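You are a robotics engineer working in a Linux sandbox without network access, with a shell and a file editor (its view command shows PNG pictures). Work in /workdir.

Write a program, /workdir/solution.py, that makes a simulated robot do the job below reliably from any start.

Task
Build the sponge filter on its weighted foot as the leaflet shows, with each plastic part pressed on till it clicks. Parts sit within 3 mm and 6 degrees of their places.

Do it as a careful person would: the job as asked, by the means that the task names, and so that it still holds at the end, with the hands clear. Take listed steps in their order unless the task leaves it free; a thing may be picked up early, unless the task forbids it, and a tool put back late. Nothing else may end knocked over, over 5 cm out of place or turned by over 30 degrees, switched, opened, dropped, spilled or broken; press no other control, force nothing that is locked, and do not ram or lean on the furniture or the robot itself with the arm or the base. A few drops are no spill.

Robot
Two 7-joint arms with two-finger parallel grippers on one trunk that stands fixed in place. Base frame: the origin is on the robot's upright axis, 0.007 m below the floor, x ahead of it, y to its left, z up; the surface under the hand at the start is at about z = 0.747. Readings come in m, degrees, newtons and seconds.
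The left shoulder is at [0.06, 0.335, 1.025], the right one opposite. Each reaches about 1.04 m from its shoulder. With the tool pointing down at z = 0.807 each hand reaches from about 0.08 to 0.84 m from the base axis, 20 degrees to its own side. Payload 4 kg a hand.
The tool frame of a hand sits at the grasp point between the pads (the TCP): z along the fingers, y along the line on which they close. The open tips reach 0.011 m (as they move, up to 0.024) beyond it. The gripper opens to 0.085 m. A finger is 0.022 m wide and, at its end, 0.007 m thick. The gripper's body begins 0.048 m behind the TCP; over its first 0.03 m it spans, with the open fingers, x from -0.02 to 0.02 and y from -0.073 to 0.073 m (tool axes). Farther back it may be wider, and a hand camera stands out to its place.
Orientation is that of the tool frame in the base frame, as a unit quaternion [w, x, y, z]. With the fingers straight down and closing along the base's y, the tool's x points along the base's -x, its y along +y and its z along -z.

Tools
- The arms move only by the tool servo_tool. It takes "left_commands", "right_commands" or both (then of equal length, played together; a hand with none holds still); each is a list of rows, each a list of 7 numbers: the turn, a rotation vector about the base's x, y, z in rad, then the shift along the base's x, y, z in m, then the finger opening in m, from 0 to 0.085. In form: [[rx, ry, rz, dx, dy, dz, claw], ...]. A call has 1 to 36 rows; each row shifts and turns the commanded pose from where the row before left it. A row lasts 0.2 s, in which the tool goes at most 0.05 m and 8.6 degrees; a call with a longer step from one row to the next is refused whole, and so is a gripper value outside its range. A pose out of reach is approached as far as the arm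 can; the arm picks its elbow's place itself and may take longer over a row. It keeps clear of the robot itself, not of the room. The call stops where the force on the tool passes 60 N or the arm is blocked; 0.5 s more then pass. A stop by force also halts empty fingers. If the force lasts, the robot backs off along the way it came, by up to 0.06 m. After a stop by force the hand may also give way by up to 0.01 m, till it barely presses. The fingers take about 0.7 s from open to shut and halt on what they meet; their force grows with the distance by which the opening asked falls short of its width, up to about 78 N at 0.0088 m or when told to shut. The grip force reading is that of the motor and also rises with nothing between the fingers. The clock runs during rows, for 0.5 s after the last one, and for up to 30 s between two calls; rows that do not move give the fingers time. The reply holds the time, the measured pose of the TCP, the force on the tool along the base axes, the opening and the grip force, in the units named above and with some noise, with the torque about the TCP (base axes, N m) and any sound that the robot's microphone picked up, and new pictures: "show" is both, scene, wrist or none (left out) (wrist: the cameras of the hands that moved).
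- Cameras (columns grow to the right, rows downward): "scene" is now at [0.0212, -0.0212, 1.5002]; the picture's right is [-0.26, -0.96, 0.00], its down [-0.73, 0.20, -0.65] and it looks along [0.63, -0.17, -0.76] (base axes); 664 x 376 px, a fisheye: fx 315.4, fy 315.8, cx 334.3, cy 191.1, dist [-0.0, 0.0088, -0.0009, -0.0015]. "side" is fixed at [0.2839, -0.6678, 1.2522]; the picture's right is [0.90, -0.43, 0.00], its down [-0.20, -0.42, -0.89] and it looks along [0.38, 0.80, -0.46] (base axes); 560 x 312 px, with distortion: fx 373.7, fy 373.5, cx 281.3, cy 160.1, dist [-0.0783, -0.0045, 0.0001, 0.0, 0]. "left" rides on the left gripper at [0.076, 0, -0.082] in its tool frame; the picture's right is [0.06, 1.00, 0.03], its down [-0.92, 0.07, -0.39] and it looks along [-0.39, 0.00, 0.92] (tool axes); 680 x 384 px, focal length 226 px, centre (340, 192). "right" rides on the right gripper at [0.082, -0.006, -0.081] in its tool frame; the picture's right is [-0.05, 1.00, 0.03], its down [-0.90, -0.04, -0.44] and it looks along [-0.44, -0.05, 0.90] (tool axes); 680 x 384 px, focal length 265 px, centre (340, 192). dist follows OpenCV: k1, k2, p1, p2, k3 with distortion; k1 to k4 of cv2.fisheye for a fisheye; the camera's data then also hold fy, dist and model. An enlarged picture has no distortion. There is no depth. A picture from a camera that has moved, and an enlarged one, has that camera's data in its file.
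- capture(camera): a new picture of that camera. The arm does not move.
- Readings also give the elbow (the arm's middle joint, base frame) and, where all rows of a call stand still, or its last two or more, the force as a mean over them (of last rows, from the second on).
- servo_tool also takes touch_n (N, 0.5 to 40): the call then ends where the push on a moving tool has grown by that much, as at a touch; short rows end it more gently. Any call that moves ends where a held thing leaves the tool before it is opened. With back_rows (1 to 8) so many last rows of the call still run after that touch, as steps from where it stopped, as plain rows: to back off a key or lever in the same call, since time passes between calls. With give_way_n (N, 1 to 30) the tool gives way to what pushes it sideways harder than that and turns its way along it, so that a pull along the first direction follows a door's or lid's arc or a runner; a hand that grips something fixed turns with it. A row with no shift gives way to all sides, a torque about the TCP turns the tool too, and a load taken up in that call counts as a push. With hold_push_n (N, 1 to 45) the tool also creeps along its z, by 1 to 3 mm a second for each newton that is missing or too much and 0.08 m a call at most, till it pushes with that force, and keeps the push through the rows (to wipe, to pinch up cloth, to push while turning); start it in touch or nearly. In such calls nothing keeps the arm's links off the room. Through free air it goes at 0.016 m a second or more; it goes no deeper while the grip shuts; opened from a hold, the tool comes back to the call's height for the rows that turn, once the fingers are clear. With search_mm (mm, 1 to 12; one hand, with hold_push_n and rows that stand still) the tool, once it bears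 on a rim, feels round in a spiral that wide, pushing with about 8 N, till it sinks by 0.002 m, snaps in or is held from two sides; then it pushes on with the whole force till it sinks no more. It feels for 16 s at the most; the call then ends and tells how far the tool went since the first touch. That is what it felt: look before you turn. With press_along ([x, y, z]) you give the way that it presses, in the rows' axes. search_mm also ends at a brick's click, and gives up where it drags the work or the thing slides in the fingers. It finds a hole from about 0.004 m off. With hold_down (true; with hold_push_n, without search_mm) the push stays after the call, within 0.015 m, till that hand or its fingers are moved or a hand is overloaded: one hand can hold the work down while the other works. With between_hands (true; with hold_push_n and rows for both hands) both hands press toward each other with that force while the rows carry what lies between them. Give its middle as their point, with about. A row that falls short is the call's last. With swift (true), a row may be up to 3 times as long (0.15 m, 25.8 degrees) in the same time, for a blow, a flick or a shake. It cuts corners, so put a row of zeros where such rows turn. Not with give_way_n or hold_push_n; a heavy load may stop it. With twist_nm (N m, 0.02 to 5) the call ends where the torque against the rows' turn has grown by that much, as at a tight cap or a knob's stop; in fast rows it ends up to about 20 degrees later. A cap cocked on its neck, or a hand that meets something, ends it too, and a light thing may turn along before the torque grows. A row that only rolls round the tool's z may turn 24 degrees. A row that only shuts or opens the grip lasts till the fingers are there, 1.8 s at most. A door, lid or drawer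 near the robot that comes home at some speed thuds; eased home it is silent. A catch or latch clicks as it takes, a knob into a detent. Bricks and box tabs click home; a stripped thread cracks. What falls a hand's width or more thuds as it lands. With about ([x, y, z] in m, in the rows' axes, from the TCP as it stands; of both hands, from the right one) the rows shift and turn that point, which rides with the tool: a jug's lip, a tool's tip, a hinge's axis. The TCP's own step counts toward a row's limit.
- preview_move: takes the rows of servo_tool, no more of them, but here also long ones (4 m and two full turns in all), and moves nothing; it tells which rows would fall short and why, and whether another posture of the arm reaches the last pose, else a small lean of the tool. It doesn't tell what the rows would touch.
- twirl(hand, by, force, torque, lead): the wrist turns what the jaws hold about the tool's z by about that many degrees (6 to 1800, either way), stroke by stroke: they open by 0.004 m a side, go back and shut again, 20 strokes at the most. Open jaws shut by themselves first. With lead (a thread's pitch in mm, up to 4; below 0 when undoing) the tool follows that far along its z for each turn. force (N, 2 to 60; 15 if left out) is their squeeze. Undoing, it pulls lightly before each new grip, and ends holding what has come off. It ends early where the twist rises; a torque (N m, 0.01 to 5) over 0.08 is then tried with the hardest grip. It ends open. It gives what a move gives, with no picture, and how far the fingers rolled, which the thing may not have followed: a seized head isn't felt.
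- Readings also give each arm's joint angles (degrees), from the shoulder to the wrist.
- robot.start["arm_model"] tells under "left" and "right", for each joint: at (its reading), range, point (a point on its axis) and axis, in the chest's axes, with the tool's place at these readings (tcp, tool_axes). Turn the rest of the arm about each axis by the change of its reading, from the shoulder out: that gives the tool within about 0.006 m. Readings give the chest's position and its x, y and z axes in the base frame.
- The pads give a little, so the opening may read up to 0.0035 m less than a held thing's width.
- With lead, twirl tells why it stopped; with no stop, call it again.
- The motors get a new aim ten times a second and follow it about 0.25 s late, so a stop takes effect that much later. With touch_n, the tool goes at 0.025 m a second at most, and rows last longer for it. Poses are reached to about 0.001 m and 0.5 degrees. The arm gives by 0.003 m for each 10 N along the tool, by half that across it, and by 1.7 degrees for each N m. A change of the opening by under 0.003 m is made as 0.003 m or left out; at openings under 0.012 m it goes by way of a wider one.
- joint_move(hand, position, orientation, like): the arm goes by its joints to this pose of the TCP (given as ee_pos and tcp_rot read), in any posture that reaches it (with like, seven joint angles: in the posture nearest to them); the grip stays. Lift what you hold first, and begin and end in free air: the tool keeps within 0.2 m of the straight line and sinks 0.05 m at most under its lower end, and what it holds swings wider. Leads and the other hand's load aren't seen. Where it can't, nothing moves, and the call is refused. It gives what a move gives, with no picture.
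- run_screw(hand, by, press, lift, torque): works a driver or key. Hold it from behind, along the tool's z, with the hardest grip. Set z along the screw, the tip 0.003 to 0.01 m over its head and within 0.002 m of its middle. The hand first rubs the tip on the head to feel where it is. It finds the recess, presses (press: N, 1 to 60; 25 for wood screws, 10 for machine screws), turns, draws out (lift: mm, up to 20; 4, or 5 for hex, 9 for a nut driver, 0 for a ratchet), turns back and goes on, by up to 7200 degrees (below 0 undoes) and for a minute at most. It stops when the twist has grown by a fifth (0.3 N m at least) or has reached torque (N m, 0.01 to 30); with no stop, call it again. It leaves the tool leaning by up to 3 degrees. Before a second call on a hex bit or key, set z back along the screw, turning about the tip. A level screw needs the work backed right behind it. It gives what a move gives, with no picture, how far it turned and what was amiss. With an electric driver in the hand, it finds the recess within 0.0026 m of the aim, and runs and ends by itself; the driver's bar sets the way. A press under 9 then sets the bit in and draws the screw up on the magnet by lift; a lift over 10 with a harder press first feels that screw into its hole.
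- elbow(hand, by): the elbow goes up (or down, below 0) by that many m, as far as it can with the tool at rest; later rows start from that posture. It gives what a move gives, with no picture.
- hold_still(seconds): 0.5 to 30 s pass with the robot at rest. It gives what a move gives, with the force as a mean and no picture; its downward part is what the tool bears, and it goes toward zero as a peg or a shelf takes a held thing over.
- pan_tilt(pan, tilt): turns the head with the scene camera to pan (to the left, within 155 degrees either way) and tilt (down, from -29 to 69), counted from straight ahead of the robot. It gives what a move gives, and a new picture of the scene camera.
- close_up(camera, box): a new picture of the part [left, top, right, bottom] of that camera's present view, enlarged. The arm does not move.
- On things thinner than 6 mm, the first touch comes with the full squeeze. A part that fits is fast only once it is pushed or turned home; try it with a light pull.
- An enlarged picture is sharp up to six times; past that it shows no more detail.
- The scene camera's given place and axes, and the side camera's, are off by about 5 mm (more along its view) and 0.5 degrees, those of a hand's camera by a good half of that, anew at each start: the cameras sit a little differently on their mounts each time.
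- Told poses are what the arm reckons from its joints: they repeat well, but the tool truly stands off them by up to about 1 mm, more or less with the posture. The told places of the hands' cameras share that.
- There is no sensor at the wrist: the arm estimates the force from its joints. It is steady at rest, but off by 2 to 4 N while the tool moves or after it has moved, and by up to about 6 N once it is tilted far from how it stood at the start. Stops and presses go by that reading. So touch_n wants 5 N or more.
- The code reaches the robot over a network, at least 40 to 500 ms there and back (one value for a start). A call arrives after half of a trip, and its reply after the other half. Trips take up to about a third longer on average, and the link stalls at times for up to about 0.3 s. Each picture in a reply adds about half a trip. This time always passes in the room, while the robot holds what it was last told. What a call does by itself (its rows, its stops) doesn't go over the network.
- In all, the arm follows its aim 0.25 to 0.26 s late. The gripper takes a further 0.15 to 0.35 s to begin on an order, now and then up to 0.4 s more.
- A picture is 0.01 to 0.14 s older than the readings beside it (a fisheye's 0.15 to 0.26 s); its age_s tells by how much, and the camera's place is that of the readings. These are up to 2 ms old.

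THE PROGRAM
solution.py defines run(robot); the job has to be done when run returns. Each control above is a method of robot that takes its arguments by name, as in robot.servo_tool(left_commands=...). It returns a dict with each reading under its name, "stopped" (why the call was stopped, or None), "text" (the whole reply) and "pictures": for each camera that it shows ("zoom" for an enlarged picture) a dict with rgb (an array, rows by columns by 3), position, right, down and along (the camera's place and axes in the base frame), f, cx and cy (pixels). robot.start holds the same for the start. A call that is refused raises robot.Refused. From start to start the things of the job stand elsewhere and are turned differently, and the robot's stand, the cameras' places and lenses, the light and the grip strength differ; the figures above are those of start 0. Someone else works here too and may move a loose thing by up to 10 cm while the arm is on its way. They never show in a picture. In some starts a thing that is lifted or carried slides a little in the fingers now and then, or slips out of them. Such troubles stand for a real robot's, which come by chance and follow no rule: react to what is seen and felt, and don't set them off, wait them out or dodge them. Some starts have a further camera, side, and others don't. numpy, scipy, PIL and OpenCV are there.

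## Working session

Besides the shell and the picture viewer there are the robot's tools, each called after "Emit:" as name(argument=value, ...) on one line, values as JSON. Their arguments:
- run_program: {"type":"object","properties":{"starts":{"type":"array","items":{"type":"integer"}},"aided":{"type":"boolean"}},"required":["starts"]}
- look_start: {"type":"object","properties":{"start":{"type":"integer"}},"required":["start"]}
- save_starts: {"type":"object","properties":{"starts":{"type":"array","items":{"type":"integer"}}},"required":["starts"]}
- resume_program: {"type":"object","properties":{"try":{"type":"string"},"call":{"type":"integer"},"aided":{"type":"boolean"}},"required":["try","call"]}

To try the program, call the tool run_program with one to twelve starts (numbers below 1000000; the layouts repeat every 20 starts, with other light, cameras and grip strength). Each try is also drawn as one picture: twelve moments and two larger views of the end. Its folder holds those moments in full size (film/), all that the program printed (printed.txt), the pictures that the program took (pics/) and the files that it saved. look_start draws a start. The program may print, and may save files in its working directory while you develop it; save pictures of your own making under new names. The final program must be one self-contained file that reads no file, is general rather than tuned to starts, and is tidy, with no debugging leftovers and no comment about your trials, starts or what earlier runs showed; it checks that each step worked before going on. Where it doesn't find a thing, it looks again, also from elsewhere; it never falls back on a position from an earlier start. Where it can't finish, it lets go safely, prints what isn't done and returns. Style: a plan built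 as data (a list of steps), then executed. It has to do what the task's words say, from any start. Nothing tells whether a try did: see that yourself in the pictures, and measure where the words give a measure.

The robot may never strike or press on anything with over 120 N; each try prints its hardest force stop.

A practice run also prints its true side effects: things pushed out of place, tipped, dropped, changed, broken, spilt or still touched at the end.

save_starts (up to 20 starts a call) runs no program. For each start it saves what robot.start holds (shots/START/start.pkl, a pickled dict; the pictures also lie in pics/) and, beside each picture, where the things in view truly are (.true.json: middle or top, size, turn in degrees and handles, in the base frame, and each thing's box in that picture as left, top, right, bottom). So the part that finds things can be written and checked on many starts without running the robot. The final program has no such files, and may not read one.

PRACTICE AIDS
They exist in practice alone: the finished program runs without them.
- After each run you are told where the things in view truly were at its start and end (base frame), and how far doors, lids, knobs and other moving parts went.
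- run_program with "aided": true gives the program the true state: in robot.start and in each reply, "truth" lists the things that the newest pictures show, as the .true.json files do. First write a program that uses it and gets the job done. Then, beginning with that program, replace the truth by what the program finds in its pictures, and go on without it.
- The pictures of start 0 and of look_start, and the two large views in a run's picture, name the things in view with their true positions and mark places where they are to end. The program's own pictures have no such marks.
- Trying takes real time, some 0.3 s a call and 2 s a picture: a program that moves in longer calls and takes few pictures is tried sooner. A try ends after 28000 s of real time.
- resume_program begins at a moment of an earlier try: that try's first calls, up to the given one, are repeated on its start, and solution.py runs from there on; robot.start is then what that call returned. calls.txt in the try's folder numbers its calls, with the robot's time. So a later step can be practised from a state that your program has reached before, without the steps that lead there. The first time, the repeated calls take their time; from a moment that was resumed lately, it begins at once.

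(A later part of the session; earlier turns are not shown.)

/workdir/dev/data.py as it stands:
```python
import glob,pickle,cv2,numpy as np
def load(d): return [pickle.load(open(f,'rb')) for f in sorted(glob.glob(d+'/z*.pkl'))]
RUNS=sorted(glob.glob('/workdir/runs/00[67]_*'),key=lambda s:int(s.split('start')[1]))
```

```bash
cd /workdir && ls && ls dev dev/src && cat dev/src/10_geometry.py
```

```text
dev
pics
runs
shots
solution.py
start0
v
dev:
base.py
col.pkl
data.py
dv.py
fix.pkl
mont.py
pads.py
poses.pkl
shapes.py
src
truth.py
truth.txt
tune.py

dev/src:
10_geometry.py
30_vision.py
import itertools
from dataclasses import dataclass, field, replace
from functools import cached_property, lru_cache

import cv2
import numpy as np
from scipy.spatial.transform import Rotation

MM = 0.001
X, Y, Z = np.eye(3)


# ---------------------------------------------------------------- geometry

def unit(v):
    v = np.asarray(v, float)
    return v / np.maximum(np.linalg.norm(v, axis=-1, keepdims=True), 1e-12)


def turn(axis, degrees):
    return Rotation.from_rotvec(unit(axis) * np.radians(degrees)).as_matrix()


def angle_between(a, b):
    return np.degrees(np.arccos(np.clip(unit(a) @ unit(b), -1, 1)))


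def heading_of(v):
    return np.degrees(np.arctan2(v[1], v[0]))


def grid(*axes):
    return np.stack(np.meshgrid(*axes, indexing="ij"), -1).reshape(-1, len(axes))


def spaced(a, b, step):
    """Values or points from a to b, both included, at most step apart."""
    return np.linspace(a, b, int(np.ceil(np.linalg.norm(np.subtract(b, a)) / step)) + 1)


def circle(radius, z, count):
    a = np.arange(count) * 2 * np.pi / count
    return np.c_[radius * np.cos(a), radius * np.sin(a), np.full(count, z)]


class Pose:
    """A rigid motion; pose @ other chains poses or moves points."""

    def __init__(self, R=None, p=(0, 0, 0)):
        self.R = np.eye(3) if R is None else np.asarray(R, float)
        self.p = np.asarray(p, float)
        self.x, self.y, self.z = self.R.T

    def __matmul__(self, other):
        if isinstance(other, Pose):
            return Pose(self.R @ other.R, self.R @ other.p + self.p)
        return np.asarray(other) @ self.R.T + self.p

    @property
    def inverse(self):
        return Pose(self.R.T, -self.R.T @ self.p)

    def shifted(self, by):
        return Pose(self.R, self.p + by)

    def turned(self, R, about):
        return Pose(R @ self.R, R @ (self.p - about) + about)


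class Round:
    """A solid of revolution. Its outline runs upward as (radius, height) in mm; marks are circles on its faces."""

    def __init__(self, outline, marks=(), pose=Pose()):
        self.outline = np.array(outline) * MM
        self.circles = np.array([*outline, *marks]) * MM
        self.bands = [(a, b) for a, b in zip(self.outline, self.outline[1:]) if b[1] > a[1]]
        self.pose = pose
        self.hulls = [pose @ np.vstack([circle(*a, 24), circle(*b, 24)]) for a, b in self.bands]

    def skin(self, step):
        closed = [(0, self.outline[0, 1]), *self.outline, (0, self.outline[-1, 1])]
        rings = np.vstack([spaced(a, b, step)[1:] for a, b in zip(closed, closed[1:])])
        return self.pose @ np.vstack([circle(r, z, int(2 * np.pi * r / step) + 1) for r, z in rings])

    def edges(self, eye, step):
        """Points and tangents of its circles and of its contour as seen from the eye."""
        eye = self.pose.inverse @ eye
        points = [circle(r, z, int(2 * np.pi * r / step) + 3) for r, z in self.circles]
        tangents = [np.c_[-p[:, 1], p[:, 0], 0 * p[:, 2]] for p in points]
        for (r0, z0), (r1, z1) in self.bands:
            cosine = (r0 + (eye[2] - z0) * (r1 - r0) / (z1 - z0)) / max(np.hypot(*eye[:2]), 1e-9)
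            for side in (-1, 1) if abs(cosine) < 1 else ():
                a = np.arctan2(eye[1], eye[0]) + side * np.arccos(cosine)
                out = np.array([np.cos(a), np.sin(a), 0])
                line = spaced(out * r0 + Z * z0, out * r1 + Z * z1, step)
                points.append((line[1:] + line[:-1]) / 2)
                tangents.append(line[1:] - line[:-1])
        return self.pose @ np.vstack(points), unit(np.vstack(tangents)) @ self.pose.R.T

    def hides(self, eye, points):
        back = self.pose.inverse
        eye, points = back @ eye, back @ points
        probes = points[:, None] + unit(eye - points)[:, None] * np.geomspace(0.4 * MM, 0.08, 16)[:, None]
        radius = np.interp(probes[..., 2], self.outline[:, 1], self.outline[:, 0], 0, 0)
        return (np.hypot(probes[..., 0], probes[..., 1]) < radius - 0.02 * MM).any(1)


class Block:
    """A box between two corners in mm. Lines, if given, are the edges by which it is known in a picture."""

    def __init__(self, low, high, lines=None, pose=Pose()):
        self.low, self.high = np.minimum(low, high) * MM, np.maximum(low, high) * MM
        self.pose = pose
        corners = grid(*zip(self.low, self.high))
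        self.hulls = [pose @ corners]
        self.lines = (np.array(lines) * MM if lines else
                      [(a, b) for a, b in itertools.combinations(corners, 2) if (a != b).sum() == 1])

    def skin(self, step):
        points = grid(*(spaced(a, b, step) for a, b in zip(self.low, self.high)))
        return self.pose @ points[(np.isclose(points, self.low) | np.isclose(points, self.high)).any(1)]

    def edges(self, eye, step):
        lines = [spaced(a, b, step) for a, b in self.lines]
        points = np.vstack([(line[1:] + line[:-1]) / 2 for line in lines])
        return self.pose @ points, unit(np.vstack([np.diff(line, axis=0) for line in lines])) @ self.pose.R.T

    def hides(self, eye, points):
        back = self.pose.inverse
        eye, points = back @ eye, back @ points
        way = eye - points + 1e-12
        a, b = (self.low + 0.02 * MM - points) / way, (self.high - 0.02 * MM - points) / way
        return np.maximum(np.minimum(a, b).max(1), 0) < np.minimum(np.maximum(a, b).min(1), 1)

    def distances(self, points):
        """Signed distances of the points from the box."""
        points = self.pose.inverse @ points
        out = np.maximum(self.low - points, points - self.high)
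        return np.linalg.norm(np.maximum(out, 0), axis=1) + np.minimum(out.max(1), 0)


class Shape:
    """A rigid thing made of rounds and blocks."""

    def __init__(self, *pieces, grain=2.5 * MM):
        self.pieces, self.grain = pieces, grain
        self.hulls = [hull for piece in pieces for hull in piece.hulls]
        self.corners = np.vstack(self.hulls)
        self.height = self.corners[:, 2].max()
        self.middle = Z * (self.height + self.corners[:, 2].min()) / 2
        self.reach = np.linalg.norm(self.corners - self.middle, axis=1).max()

    @cached_property
    def skin(self):
        return np.vstack([piece.skin(self.grain) for piece in self.pieces])

    def hides(self, pose, eye, points):
        back = pose.inverse
        return np.any([piece.hides(back @ eye, back @ points) for piece in self.pieces], 0)

    def edges(self, pose, eye, step):
        """Points and tangents of the edges that the eye can see."""
        found = [piece.edges(pose.inverse @ eye, step) for piece in self.pieces]
        points, tangents = pose @ np.vstack([f[0] for f in found]), np.vstack([f[1] for f in found]) @ pose.R.T
        seen = ~self.hides(pose, eye, points)
        return points[seen], tangents[seen]

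    def centred(self, R, middle):
        return Pose(R, middle - R @ self.middle)

    def rest_height(self, R):
        """How high its middle is over a level surface on which it rests, turned by R."""
        return -((self.corners - self.middle) @ R[2]).min()
```

```bash
cd /workdir && cat dev/src/30_vision.py && cat dev/base.py && cat dev/shapes.py && cat dev/pads.py && cat dev/dv.py
```

```text
# ---------------------------------------------------------------- pictures and model fitting

class Picture:
    """A pinhole picture in which the table is about (1, 1, 1). Screens are (shape, pose) of what may be in the way."""

    def __init__(self, image, camera, f, centre, screens=()):
        self.image, self.camera, self.f, self.centre = image, camera, f, np.asarray(centre, float)
        self.size = np.array(image.shape[1::-1])
        self.screens = list(screens)

    def project(self, points):
        q = (points - self.camera.p) @ self.camera.R
        return self.f * q[..., :2] / np.maximum(q[..., 2:], 0.005) + self.centre

    def ray(self, pixels):
        q = (np.asarray(pixels) - self.centre) / self.f
        return q @ self.camera.R[:, :2].T + self.camera.z

    def on_level(self, pixels, z):
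        ray = self.ray(pixels)
        return self.camera.p + ray * (z - self.camera.p[2]) / ray[..., 2:]

    def scale(self, point):
        """Pixels to a metre at this point."""
        return self.f / ((point - self.camera.p) @ self.camera.z)

    def shows(self, points):
        pixels = self.project(points)
        seen = ((pixels > 3) & (pixels < self.size - 4)).all(1)
        for shape, pose in self.screens:
            seen &= ~shape.hides(pose, self.camera.p, points)
        return seen

    def sample(self, pixels):
        pixels = pixels.astype(np.float32)
        return cv2.remap(self.image, pixels[..., 0], pixels[..., 1], cv2.INTER_LINEAR, borderMode=cv2.BORDER_REPLICATE)

    def window(self, point, half, pixel):
        """The square of this half width round a point, resampled to this pixel size (both in m)."""
        shrink = pixel * self.scale(point)
        count = int(2 * half / pixel) | 1
        corner = self.project(point) - shrink * (count // 2)
        image = cv2.GaussianBlur(self.image, (0, 0), 0.4 * shrink) if shrink > 1.3 else self.image
        image = cv2.warpAffine(image, np.c_[shrink * np.eye(2), corner], (count, count),
                               flags=cv2.INTER_LINEAR | cv2.WARP_INVERSE_MAP, borderMode=cv2.BORDER_REPLICATE)
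        return Picture(image, self.camera, self.f / shrink, (self.centre - corner) / shrink, self.screens)

    def silhouette(self, shape, pose):
        mask = np.zeros(self.image.shape[:2], np.uint8)
        for hull in shape.hulls:
            pixels = np.round(np.clip(self.project(pose @ hull), -2e4, 2e4) * 16).astype(np.int32)
            cv2.fillConvexPoly(mask, cv2.convexHull(pixels), 1, shift=4)
        return mask

    def outline(self, shape, pose, step):
        """The points of the shape's visible edges, their pixels and the edges' normals in the picture."""
        points, tangents = shape.edges(pose, self.camera.p, step)
        seen = self.shows(points)
        points, tangents = points[seen], tangents[seen]
        pixels = self.project(points)
        along = unit(self.project(points + 0.1 * MM * tangents) - pixels)
        return points, pixels, np.c_[-along[:, 1], along[:, 0]]

    def nearest_edges(self, pixels, normals, span):
        """For each pixel, the offset along its normal to the likeliest edge within the span, and how sure that is."""
        offsets = np.arange(-np.ceil(span) - 2, np.ceil(span) + 2.1, 0.5)
        line = pixels[:, None] + offsets[:, None] * normals[:, None]
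        along = np.c_[normals[:, 1], -normals[:, 0]][:, None]
        colours = np.mean([self.sample(line + k * along) for k in (-2, -1, 0, 1, 2)], 0)
        slope = np.linalg.norm(colours[:, 3:] - colours[:, :-3], axis=2)
        contrast = slope / (np.linalg.norm(colours[:, 3:] + colours[:, :-3], axis=2) / 2 + 0.3)
        before, here, after = slope[:, :-2], slope[:, 1:-1], slope[:, 2:]
        place = (offsets[1:-4] + 0.75) + 0.25 * (after - before) / np.maximum(2 * here - before - after, 1e-6)
        sure = contrast[:, 1:-1] ** 2 / (contrast[:, 1:-1] ** 2 + EDGE_CONTRAST ** 2) * (here >= before) * (here > after)
        place = np.where(sure > 0, place, 0)
        merit = sure * contrast[:, 1:-1] ** 0.3 * np.exp(-(place / span) ** 2)
        best = np.arange(len(pixels)), merit.argmax(1)
        return place[best], sure[best]


EDGE_CONTRAST = 0.035


def grown(mask, pixels):
    return cv2.dilate(mask, cv2.getStructuringElement(cv2.MORPH_ELLIPSE, (2 * pixels + 1,) * 2))


def refine(shape, pose, pictures, shift=0.02, swing=30, axes=np.eye(3), span=2 * MM):
    """Fit the pose to the edges in the pictures; returns it with the share of the edges that are met.

    Shift (m) and swing (degrees) tell how far off the given pose may be, along and about these axes.
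    Pictures from different places may slide a little against each other, as those places aren't exact.
    """
    first, support = pose, 0.0
    frame = np.kron(np.eye(2), axes)
    spread = np.r_[np.radians(swing) * np.ones(3), shift * np.ones(3)]
    apart = np.ptp([picture.camera.p for picture in pictures], axis=0).max() > 0.01
    prior = np.diag(np.full(6 + 2 * len(pictures), (0.5 * MM if apart else 1e-7) ** -2.0))
    prior[:6, :6] = frame @ np.diag(spread ** -2.0) @ frame.T
    slides = np.zeros((len(pictures), 2))
    for share in (1, 1, 0.7, 0.5, 0.35, 0.25, 0, 0, 0):
        middle = pose @ shape.middle
        so_far = np.r_[Rotation.from_matrix(pose.R @ first.R.T).as_rotvec(), middle - first @ shape.middle, slides.ravel()]
        normal, right, met = prior.copy(), -prior @ so_far, []
        for k, picture in enumerate(pictures):
            slide = picture.camera.R[:, :2]
            points, pixels, normals = picture.outline(shape, pose.shifted(slide @ slides[k]), shape.reach / 30)
            if len(points) < 8:
                continue
            reach = max(share * span * picture.scale(middle), 2.5)
            offsets, sure = picture.nearest_edges(pixels, normals, reach)
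            lean = ((pixels - picture.centre) * normals).sum(1) / picture.f
            pull = (np.c_[normals, -lean] @ picture.camera.R.T) * picture.scale(points)[:, None]
            rows = np.zeros((len(points), len(so_far)))
            rows[:, :6] = np.c_[np.cross(points - middle, pull), pull]
            rows[:, 6 + 2 * k:8 + 2 * k] = pull @ slide
            weights = sure / (1 + (2.5 * offsets / reach) ** 2) ** 2 / reach ** 2
            normal += rows.T @ (rows * weights[:, None])
            right += rows.T @ (offsets * weights)
            met.append(sure * np.exp(-(offsets / max(1.2, 0.2 * MM * picture.scale(middle))) ** 2))
        if not met:
            return pose, 0.0
        change = np.linalg.solve(normal, right)
        pose = pose.turned(Rotation.from_rotvec(change[:3]).as_matrix(), middle).shifted(change[3:6])
        slides += change[6:].reshape(-1, 2)
        support = np.concatenate(met).mean()
    return pose, support


def edge_maps(image):
    """For each of eight directions of the normal, how much each pixel looks like such an edge."""
    image = cv2.GaussianBlur(image, (0, 0), 0.6)
    gx, gy = cv2.Sobel(image, -1, 1, 0, scale=1 / 8), cv2.Sobel(image, -1, 0, 1, scale=1 / 8)
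    xx, xy, yy = (gx * gx).sum(2), (gx * gy).sum(2), (gy * gy).sum(2)
    power = xx + yy + 1e-9
    sure = power / (power + (EDGE_CONTRAST * (np.linalg.norm(image, axis=2) + 0.3)) ** 2)
    angles = np.arange(8) * np.pi / 8
    return [cv2.GaussianBlur(np.float32(sure * ((c * c * xx + 2 * c * s * xy + s * s * yy) / power) ** 4), (0, 0), 0.7)
            for c, s in zip(np.cos(angles), np.sin(angles))]


def thinned(items, count):
    return items[np.linspace(0, len(items) - 1, min(count, len(items))).astype(int)]


class Matcher:
    """Scores a shape in one picture for all its small shifts round a middle, by edges and by colour."""

    def __init__(self, shape, picture, middle, slack, colour, pixel):
        self.shape, self.middle, self.colour, self.pixel = shape, middle, colour, pixel
        self.whole = picture
        stretch = np.linalg.norm(picture.ray(picture.project(middle)))
        self.slack = int(stretch * slack / pixel) + 2
        self.view = picture.window(middle, 1.3 * stretch * shape.reach + (self.slack + 7) * pixel, pixel)
        maps = edge_maps(self.view.image) + ([np.float32(colour(self.view.image))] if colour else [])
        self.maps = np.lib.stride_tricks.sliding_window_view(np.array(maps), (2 * self.slack + 1,) * 2, (1, 2))

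    def mean(self, channels, pixels):
        if len(pixels) == 0:
            return np.zeros(self.maps.shape[3:])
        u, v = np.clip(np.round(pixels).astype(int) - self.slack, 0, self.maps.shape[1] - 1).T
        return self.maps[channels, v, u].mean(0)

    def colour_in(self, mask):
        pixels = thinned(np.argwhere(mask)[:, ::-1], 97)
        points = self.view.camera.p + self.view.ray(pixels) * self.view.f / self.view.scale(self.middle)
        return self.mean(8, pixels[self.whole.shows(points)])

    def scores(self, R, middles):
        pose = self.shape.centred(R, self.middle)
        points, _, normals = self.whole.outline(self.shape, pose, 2.5 * self.pixel)
        channels = np.round(np.arctan2(normals[:, 1], normals[:, 0]) * 8 / np.pi).astype(int) % 8
        score = self.mean(channels, self.view.project(points))
        if self.colour:
            mask = self.view.silhouette(self.shape, pose)
            score = score + 0.6 * (self.colour_in(mask) - self.colour_in(grown(mask, 4) - grown(mask, 1)))
        shifts = np.round(self.view.project(middles) - self.view.project(self.middle)).astype(int)
        u, v = np.clip(shifts + self.slack, 0, 2 * self.slack).T
        return score[v, u]


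def search(shape, pictures, middle, turns, offsets, colour=None, lift=lambda R: 0.0, pixel=None):
    """Try the shape in each of the turns with its middle at each of the offsets: (score, pose), the best first."""
    lifts = [Z * lift(R) for R in turns]
    slack = np.linalg.norm(offsets, axis=1).max() + np.abs(lifts).max()
    matchers = [Matcher(shape, picture, middle, slack, colour, pixel or shape.reach / 28) for picture in pictures]
    found = []
    for R, up in zip(turns, lifts):
        middles = middle + up + offsets
        scores = np.mean([matcher.scores(R, middles) for matcher in matchers], 0)
        found.append((scores.max(), shape.centred(R, middles[scores == scores.max()].mean(0))))
    return sorted(found, key=lambda hit: -hit[0])


def tones(image):
    """Lightness, redness and blueness of each pixel, as logarithms; all three are 0 for the table."""
    r, g, b = np.moveaxis(np.log(image + 0.05) - np.log(1.05), -1, 0)
    return np.stack([(r + g + b) / 3, r - g, b - g], -1)


def commonest_colour(colours):
    """The colour round which most of these colours lie."""
    spread = tones(colours / np.median(colours)) / (0.25, 0.05, 0.05)
    near = np.linalg.norm(thinned(spread, 150)[:, None] - spread, axis=2) < 1.5
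    return np.median(colours[near[near.sum(1).argmax()]], 0) + 1e-3


def table_map(pictures, level):
    """Close-ups from one place, joined to a picture of the table's plane at 1 mm a pixel and evened out in light."""
    (near, far), (right, left) = WORK_AREA
    eye = pictures[0].camera.p
    chart = Picture(np.zeros((round((far - near) / MM), round((left - right) / MM), 3), np.float32),
                    Pose(np.c_[-Y, -X, -Z], eye), (eye[2] - level) / MM, ((left - eye[1]) / MM, (far - eye[0]) / MM))
    points = chart.on_level(np.dstack(np.meshgrid(*map(np.arange, chart.size))), level)
    total = np.full((*points.shape[:2], 1), 1e-6)
    for picture in pictures:
        pixels = picture.project(points)
        weight = np.minimum(pixels, picture.size - 1 - pixels).min(2, keepdims=True).clip(0, 40)
        chart.image += picture.sample(pixels) * weight
        total += weight
    chart.image /= total
    small = cv2.resize(chart.image, None, fx=0.125, fy=0.125, interpolation=cv2.INTER_AREA)
    light = np.ones_like(small)
    for sigma in (20, 12, 8):
        bare = np.float32(np.linalg.norm(tones(small / light) / (0.35, 0.09, 0.09), axis=2, keepdims=True) < 1).repeat(3, 2)
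        light = ((cv2.GaussianBlur(small * bare, (0, 0), sigma) + 0.01 * light)
                 / (cv2.GaussianBlur(bare, (0, 0), sigma) + 0.01))
    chart.image /= cv2.resize(light, tuple(chart.size))
    chart.image[total[..., 0] < 1] = 1
    return chart


WORK_AREA = (0.3, 1.15), (-0.85, 0.8)
import numpy as np, cv2, pickle, time
from scipy.spatial.transform import Rotation as Rot
A=np.array
def unit(v): v=A(v,float); return v/np.linalg.norm(v)
def q2R(q): return Rot.from_quat([q[1],q[2],q[3],q[0]]).as_matrix()
def R2q(R): q=Rot.from_matrix(R).as_quat(); return [float(q[3]),float(q[0]),float(q[1]),float(q[2])]
def rot(axis,deg): return Rot.from_rotvec(unit(axis)*np.radians(deg)).as_matrix()
DOWN=np.diag([-1.,1,-1]); Z=A([0,0,1.])
LOG=open('log.txt','w')
def log(*a): print(*a,file=LOG,flush=True)
class Bot:
    def __init__(s,robot):
        s.r=robot; s.last=robot.start; s.grip={h:(0.085 if robot.start[h+'_finger_gap']>0.08 else robot.start[h+'_finger_gap']) for h in('left','right')}; s.n=0; s.T={}
        s.mount={}
        s.note(robot.start)
    def note(s,r):
        if 'left_ee_pos' in r: s.last=r
        for t in r.get('truth',[]) or []:
            s.T[t['name']]=t
        for h in('left','right'):
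            p=r.get('pictures',{}).get(h)
            if p is not None and h not in s.mount:
                P,R=s.pose(h); s.mount[h]=(R.T@(p['position']-P),R.T@np.c_[p['right'],p['down'],p['along']],p['f'])
        return r
    def pose(s,h): return A(s.last[h+'_ee_pos']),q2R(s.last[h+'_tcp_rot'])
    def servo(s,h,rows,**k):
        r=s.note(s.r.servo_tool(**{h+'_commands':[[float(x) for x in w] for w in rows]},**k))
        return r
    def move(s,h,p,R=None,grip=None,step=0.04,**k):
        P0,R0=s.pose(h)
        if R is None: R=R0
        if grip is not None: s.grip[h]=grip
        d=A(p)-P0; w=Rot.from_matrix(R@R0.T).as_rotvec()
        n=int(max(1,np.ceil(np.linalg.norm(d)/step),np.ceil(np.degrees(np.linalg.norm(w))/8)))
        rows=[[*(w/n),*(d/n),s.grip[h]]]*n
        for i in range(0,n,36):
            r=s.servo(h,rows[i:i+36],**k)
            if r['stopped']: break
        return r
    def cam(s,h):
        if h not in s.mount: s.note(s.r.capture(camera=h))
        P,R=s.pose(h); m=s.mount[h]; return P+R@m[0],R@m[1],m[2]
    def zoom(s,h,pt,half,tag=''):
        c,C,f=s.cam(h); q=C.T@(A(pt)-c); u,v=340+f*q[0]/q[2],192+f*q[1]/q[2]; k=max(f*half/q[2],32)
        box=[int(max(0,u-k*1.77)),int(max(0,v-k)),int(min(680,u+k*1.77)),int(min(384,v+k))]
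        r=s.note(s.r.close_up(camera=h,box=box)); p=dict(r['pictures']['zoom']); p['hand']=h; p['tcp']=s.pose(h); p['truth']=dict(s.T); p['tag']=tag
        s.n+=1; pickle.dump(p,open(f'z{s.n:03d}.pkl','wb'))
        return p
    def aim(s,h,pt,dist,R):
        c,C,f=s.mount[h]
        return s.move(h,A(pt)-R@C[:,2]*dist-R@c,R)
def orient(heading,tilt,roll=0):
    return rot(Z,heading)@rot([0,1,0],-tilt)@np.diag([1.,-1,-1])@rot(Z,roll)
def fish(p,P):
    q=(A(P)-p['position'])@np.c_[p['right'],p['down'],p['along']]
    r=np.hypot(q[:,0],q[:,1]); t=np.arctan2(r,q[:,2]); k=p['dist']; t=t*(1+k[0]*t**2+k[1]*t**4+k[2]*t**6+k[3]*t**8)
    return np.c_[p['cx']+p['f']*t*q[:,0]/r,p['cy']+p['fy']*t*q[:,1]/r]
def save(b,r,tag,h=None):
    p=dict(list(r['pictures'].values())[0]); p['hand']=h; p['tcp']=b.pose(h) if h else None; p['truth']=dict(b.T); p['tag']=tag
    if h: p['gap']=b.last[h+'_finger_gap']
    b.n+=1; pickle.dump(p,open(f'z{b.n:03d}.pkl','wb')); return p
def st(b,h,tag=''): r=b.last; log(tag,h,r['stopped'],r['time'],r[h+'_ee_pos'],r[h+'_joint angles'],r[h+'_elbow'],r.get(h+" joints allow a turn about the tool's z of"))
SH={'left':A([0.06,0.335,1.025]),'right':A([0.06,-0.335,1.025])}
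class Arm:
    def __init__(s,m,chest):
        R=np.eye(3); t=np.zeros(3); P=[];X=[]
        for a,p,q in zip(m['axis'],m['point'],m['at']):
            P.append(R@p+t); X.append(R@a); r=rot(a,-q); t=t+R@(A(p)-r@p); R=R@r
        s.sign=np.round(np.sum(X,1)); s.S=P[1]+chest; s.l1=P[3][2]-P[1][2]; s.l2=P[5][2]-P[3][2]; s.l3=(R@m['tcp']+t)[2]-P[5][2]
        s.R0=np.round(R@A(m['tool_axes']).T); s.lo,s.hi=A(m['range']).T
    def ik(s,p,R,near=None):
        w=p-R[:,2]*s.l3-s.S; d=np.linalg.norm(w)
        if not 0.28<d<s.l1+s.l2-0.01: return None,1e9
        u=w/d; side=unit(np.cross(Z,u)); up=np.cross(u,side)
        al=np.arccos((s.l1**2+d*d-s.l2**2)/(2*s.l1*d)); q4=np.arccos((d*d-s.l1**2-s.l2**2)/(2*s.l1*s.l2))
        sw=np.radians(np.arange(-60,61,5.))[:,None]
        e=up*np.cos(sw)+side*np.sin(sw); z=u*np.cos(al)+e*np.sin(al); y=np.cross(e,u)
        U=np.stack([np.cross(y,z),y,z],2)
        Wm=np.swapaxes(U@rot([0,1,0],np.degrees(q4)),1,2)@R@s.R0.T
        def zyz(M,k): return np.c_[np.arctan2(k*M[:,1,2],k*M[:,0,2]),k*np.arccos(np.clip(M[:,2,2],-1,1)),np.arctan2(k*M[:,2,1],-k*M[:,2,0])]
        Q=np.degrees(np.vstack([np.c_[zyz(U,a),np.full(len(sw),q4),zyz(Wm,b)] for a in(1,-1) for b in(1,-1)]))*s.sign
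        mg=np.minimum(Q-s.lo,s.hi-Q)
        c=(np.degrees(np.tile(sw[:,0],4))/40)**2+((Q[:,[0,2,4]]/120)**2).sum(1)+(np.clip(25-mg,0,None)**2).sum(1)/150+1e9*(mg.min(1)<5)+np.clip(20-abs(Q[:,5]),0,None)**2/400
        i=c.argmin(); return Q[i],c[i]
def jm(b,h,p,R,tag=''):
    arm=Arm(b.r.start['arm_model'][h],A(b.r.start['chest position']))
    q,c=arm.ik(A(p),R)
    if c>1e8: log('no ik',p); return False
    t=time.time()
    try: b.note(b.r.joint_move(hand=h,position=[float(x) for x in p],orientation=R2q(R),like=[float(x) for x in q]))
    except b.r.Refused as e: log('refused',e); return False
    P,R1=b.pose(h)
    log(tag,h,b.last['stopped'],b.last['time'],round(time.time()-t,1),np.round(q),np.round(b.last[h+'_joint angles']-q),np.round((P-p)*1000,1),round(np.degrees(Rot.from_matrix(R1@R.T).magnitude()),2))
    return True
def foot(h=11,r2=40,top=16,rp=7,c=1,b=3): return Shape(Round([(45-b,0),(45,b),(45,h),(r2,top),(rp,top),(rp,28-c),(rp-c,28)]))
def core(r=10.8,ri=8,c=.8): return Shape(Round([(r,0),(r,100-c),(r-c,100)],[(ri,100),(ri,0)]))
def cap(f=4,rb=15,h=29,r2=12,h2=32,rn=7.5,c=1,rd=5.5,rf=23): return Shape(Round([(rf,0),(rf,f),(rb,f),(rb,h),(r2,h2),(rn,h2),(rn,42-c),(rn-c,42)],[(rd,42)]))
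def tube(r=10,ri=8.5,L=56): return Shape(Round([(r,0),(r,L)],[(ri,L),(ri,0)]))
def spout(r=13.5,h=29.4,r2=11,h2=32,rn=4,c=1,ri=11.5,rz=7.75,hz=20,lz=28.1): return Shape(Round([(r,0),(r,h),(r2,h2),(rn,h2),(rn,40-c),(rn-c,40)],[(ri,0)]),Round([(rz,5),(rz,lz)],[(rz-2,lz)],Pose(turn(Y,90),Z*hz*MM)))
def inlet(r=8,h=13,r2=4,h2=15,rs=2.2,h3=20,rb=2.8,rt=1.8,ri=5): return Shape(Round([(r,0),(r,h),(r2,h2),(rs,h2),(rs,h3),(rb,h3),(rt,26)],[(ri,0)]))
def stone(r=6,c=1): return Shape(Round([(r-c,0),(r,c),(r,30-c),(r-c,30)]))
def ring(H): return lambda r=28.5,ri=13,h=H: Shape(Round([(r,0),(r,h)],[(ri,0),(ri,h)]))
MAKE={'weighted filter foot':foot,'slotted core':core,'sponge cap':cap,'lift tube':tube,'outlet spout':spout,'air inlet':inlet,'air stone':stone,'ceramic ring':ring(20),'coarse sponge':ring(36),'fine sponge':ring(28)}
FIX={k:Pose(*v) for k,v in pickle.load(open('/workdir/dev/fix.pkl','rb')).items()}
def fam(tilt,spin=0,step=12,top=360): return [turn(Z,y)@turn(Y,tilt)@turn(Z,spin) for y in range(0,top,step)]
exec(open('/workdir/dev/dv.py').read())
def pads(g=42.65,t1=1.55,t2=6.6,z0=-26.5,z1=11,w=11):
    P=[]
    for s in(-1,1):
        L=[((w,s*(g+t),z0),(w,s*(g+t),z1-7)) for t in(0,t1,t2)]+[((-w,s*g,z0),(-w,s*g,z1-7)),((w,s*g,z0),(w,s*(g+t2),z0)),((w,s*g,z0),(-w,s*g,z0)),((4,s*g,z1),(-4,s*g,z1))]
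        P.append(Block((-w,s*g,z0),(w,s*(g+t2),z1),L))
    return Shape(*P)
def fitpads(S,ps):
    T=Pose(ps[0]['tcp'][1],ps[0]['tcp'][0]); Ps=[pic(p) for p in ps]
    c=T@S.middle; v=unit(c-Ps[0].camera.p); F=np.array([T.y,unit(np.cross(v,T.y))])
    off=grid(spaced(-.011,.011,.0004),spaced(-.011,.011,.0004))@F
    hits=sorted((search(S,Ps,c+v*d,[T.R],off,pixel=.4*MM)[0] for d in spaced(-.021,.021,.0015)),key=lambda h:-h[0])
    pose,sup=max((refine(S,h[1],Ps,shift=0.005,swing=1,span=1.5*MM) for h in hits[:5]),key=lambda r:r[1])
    pose,sup=max((refine(S,pose.shifted(pose.z*k*MM),Ps,shift=0.005,swing=1,span=.7*MM) for k in range(-4,5)),key=lambda r:r[1])
    return T,Ps,pose,sup
if __name__=='__main__':
  out=[];E=[]
  for d in RUNS:
    D=load(d)
    for h in('left','right'):
        S=pads()
        T,Ps,pose,sup=fitpads(S,[p for p in D if p['tag']=='finger' and p['hand']==h])
        e=T.inverse@pose; E.append(np.r_[e.p*1000,np.degrees(Rotation.from_matrix(e.R).as_rotvec()),sup]); print(d[-7:],h,E[-1])
        if len(out)<4: out+= [draw(P,[(S,pose)],1) for P in Ps]
  print(np.mean(E,0),np.std(E,0))
  mont(out,'v/a.png',2)
import sys,glob,pickle,time; sys.path.insert(0,'/workdir/dev')
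for f in sorted(glob.glob('/workdir/dev/src/*.py')): exec(compile(open(f).read(),f,'exec'))
from data import *; from mont import mont
np.set_printoptions(precision=2,suppress=True,linewidth=200)
def pic(p,fix=None,white=None):
    cam=Pose(Rotation.from_matrix(np.c_[p['right'],p['down'],p['along']]).as_matrix(),p['position'])
    if fix is not None:
        T=Pose(p['tcp'][1],p['tcp'][0]); cam=T@fix@T.inverse@cam
    return Picture((p['rgb']/(150. if white is None else white)).astype('f'),cam,p['f'],(p['cx']-.5,p['cy']-.5))
def draw(P,items,k=2,half=None,step=None,gain=150,gam=0.7):
    im=cv2.resize((255*np.clip(P.image*gain/255,0,1)**gam).astype('uint8')[...,::-1],None,fx=k,fy=k,interpolation=cv2.INTER_CUBIC if k>=1 else cv2.INTER_AREA)
    for s,pose in items:
        _,px,_=P.outline(s,pose,step or 5/k/P.scale(pose@s.middle))
        for u in px: cv2.circle(im,tuple(np.round(((u+.5)*k-.5)*16).astype(int)),10,(255,0,255),-1,cv2.LINE_AA,4)
    if half:
        s,pose=items[0]; c=P.project(pose@s.middle)*k
        im=cv2.getRectSubPix(im,(2*half,2*half),tuple(map(float,c)))
    return im
import os
if os.path.exists('/workdir/v/a.png'): os.remove('/workdir/v/a.png')
def chart_of(d,level=0.745):
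    D=load(d); Ps=[pic(p) for p in D if p['tag']=='tile']
    sc=[p for p in D if p['tag']=='scene'][0]; F=pic(sc)
    def fish(P):
        q=(P-F.camera.p)@F.camera.R
        r=np.hypot(q[...,0],q[...,1]); t=np.arctan2(r,q[...,2]); k=sc['dist']; t=t*(1+k[0]*t**2+k[1]*t**4+k[2]*t**6+k[3]*t**8)
        return F.centre+F.f*(t/r)[...,None]*q[...,:2]
    F.image/=commonest_colour(F.sample(fish(grid(spaced(.4,.8,.01),spaced(-.5,.4,.02),[level]))[None])[0])
    for P in Ps:
        uv=grid(np.arange(10,P.size[0]-10,12),np.arange(10,P.size[1]-10,12))[None].astype('f')
        P.image*=np.median(F.sample(fish(P.camera.p+P.ray(uv)))[0]/(P.sample(uv)[0]+1e-3),0)
    return table_map(Ps,level),D[-1]['truth'],Ps
```

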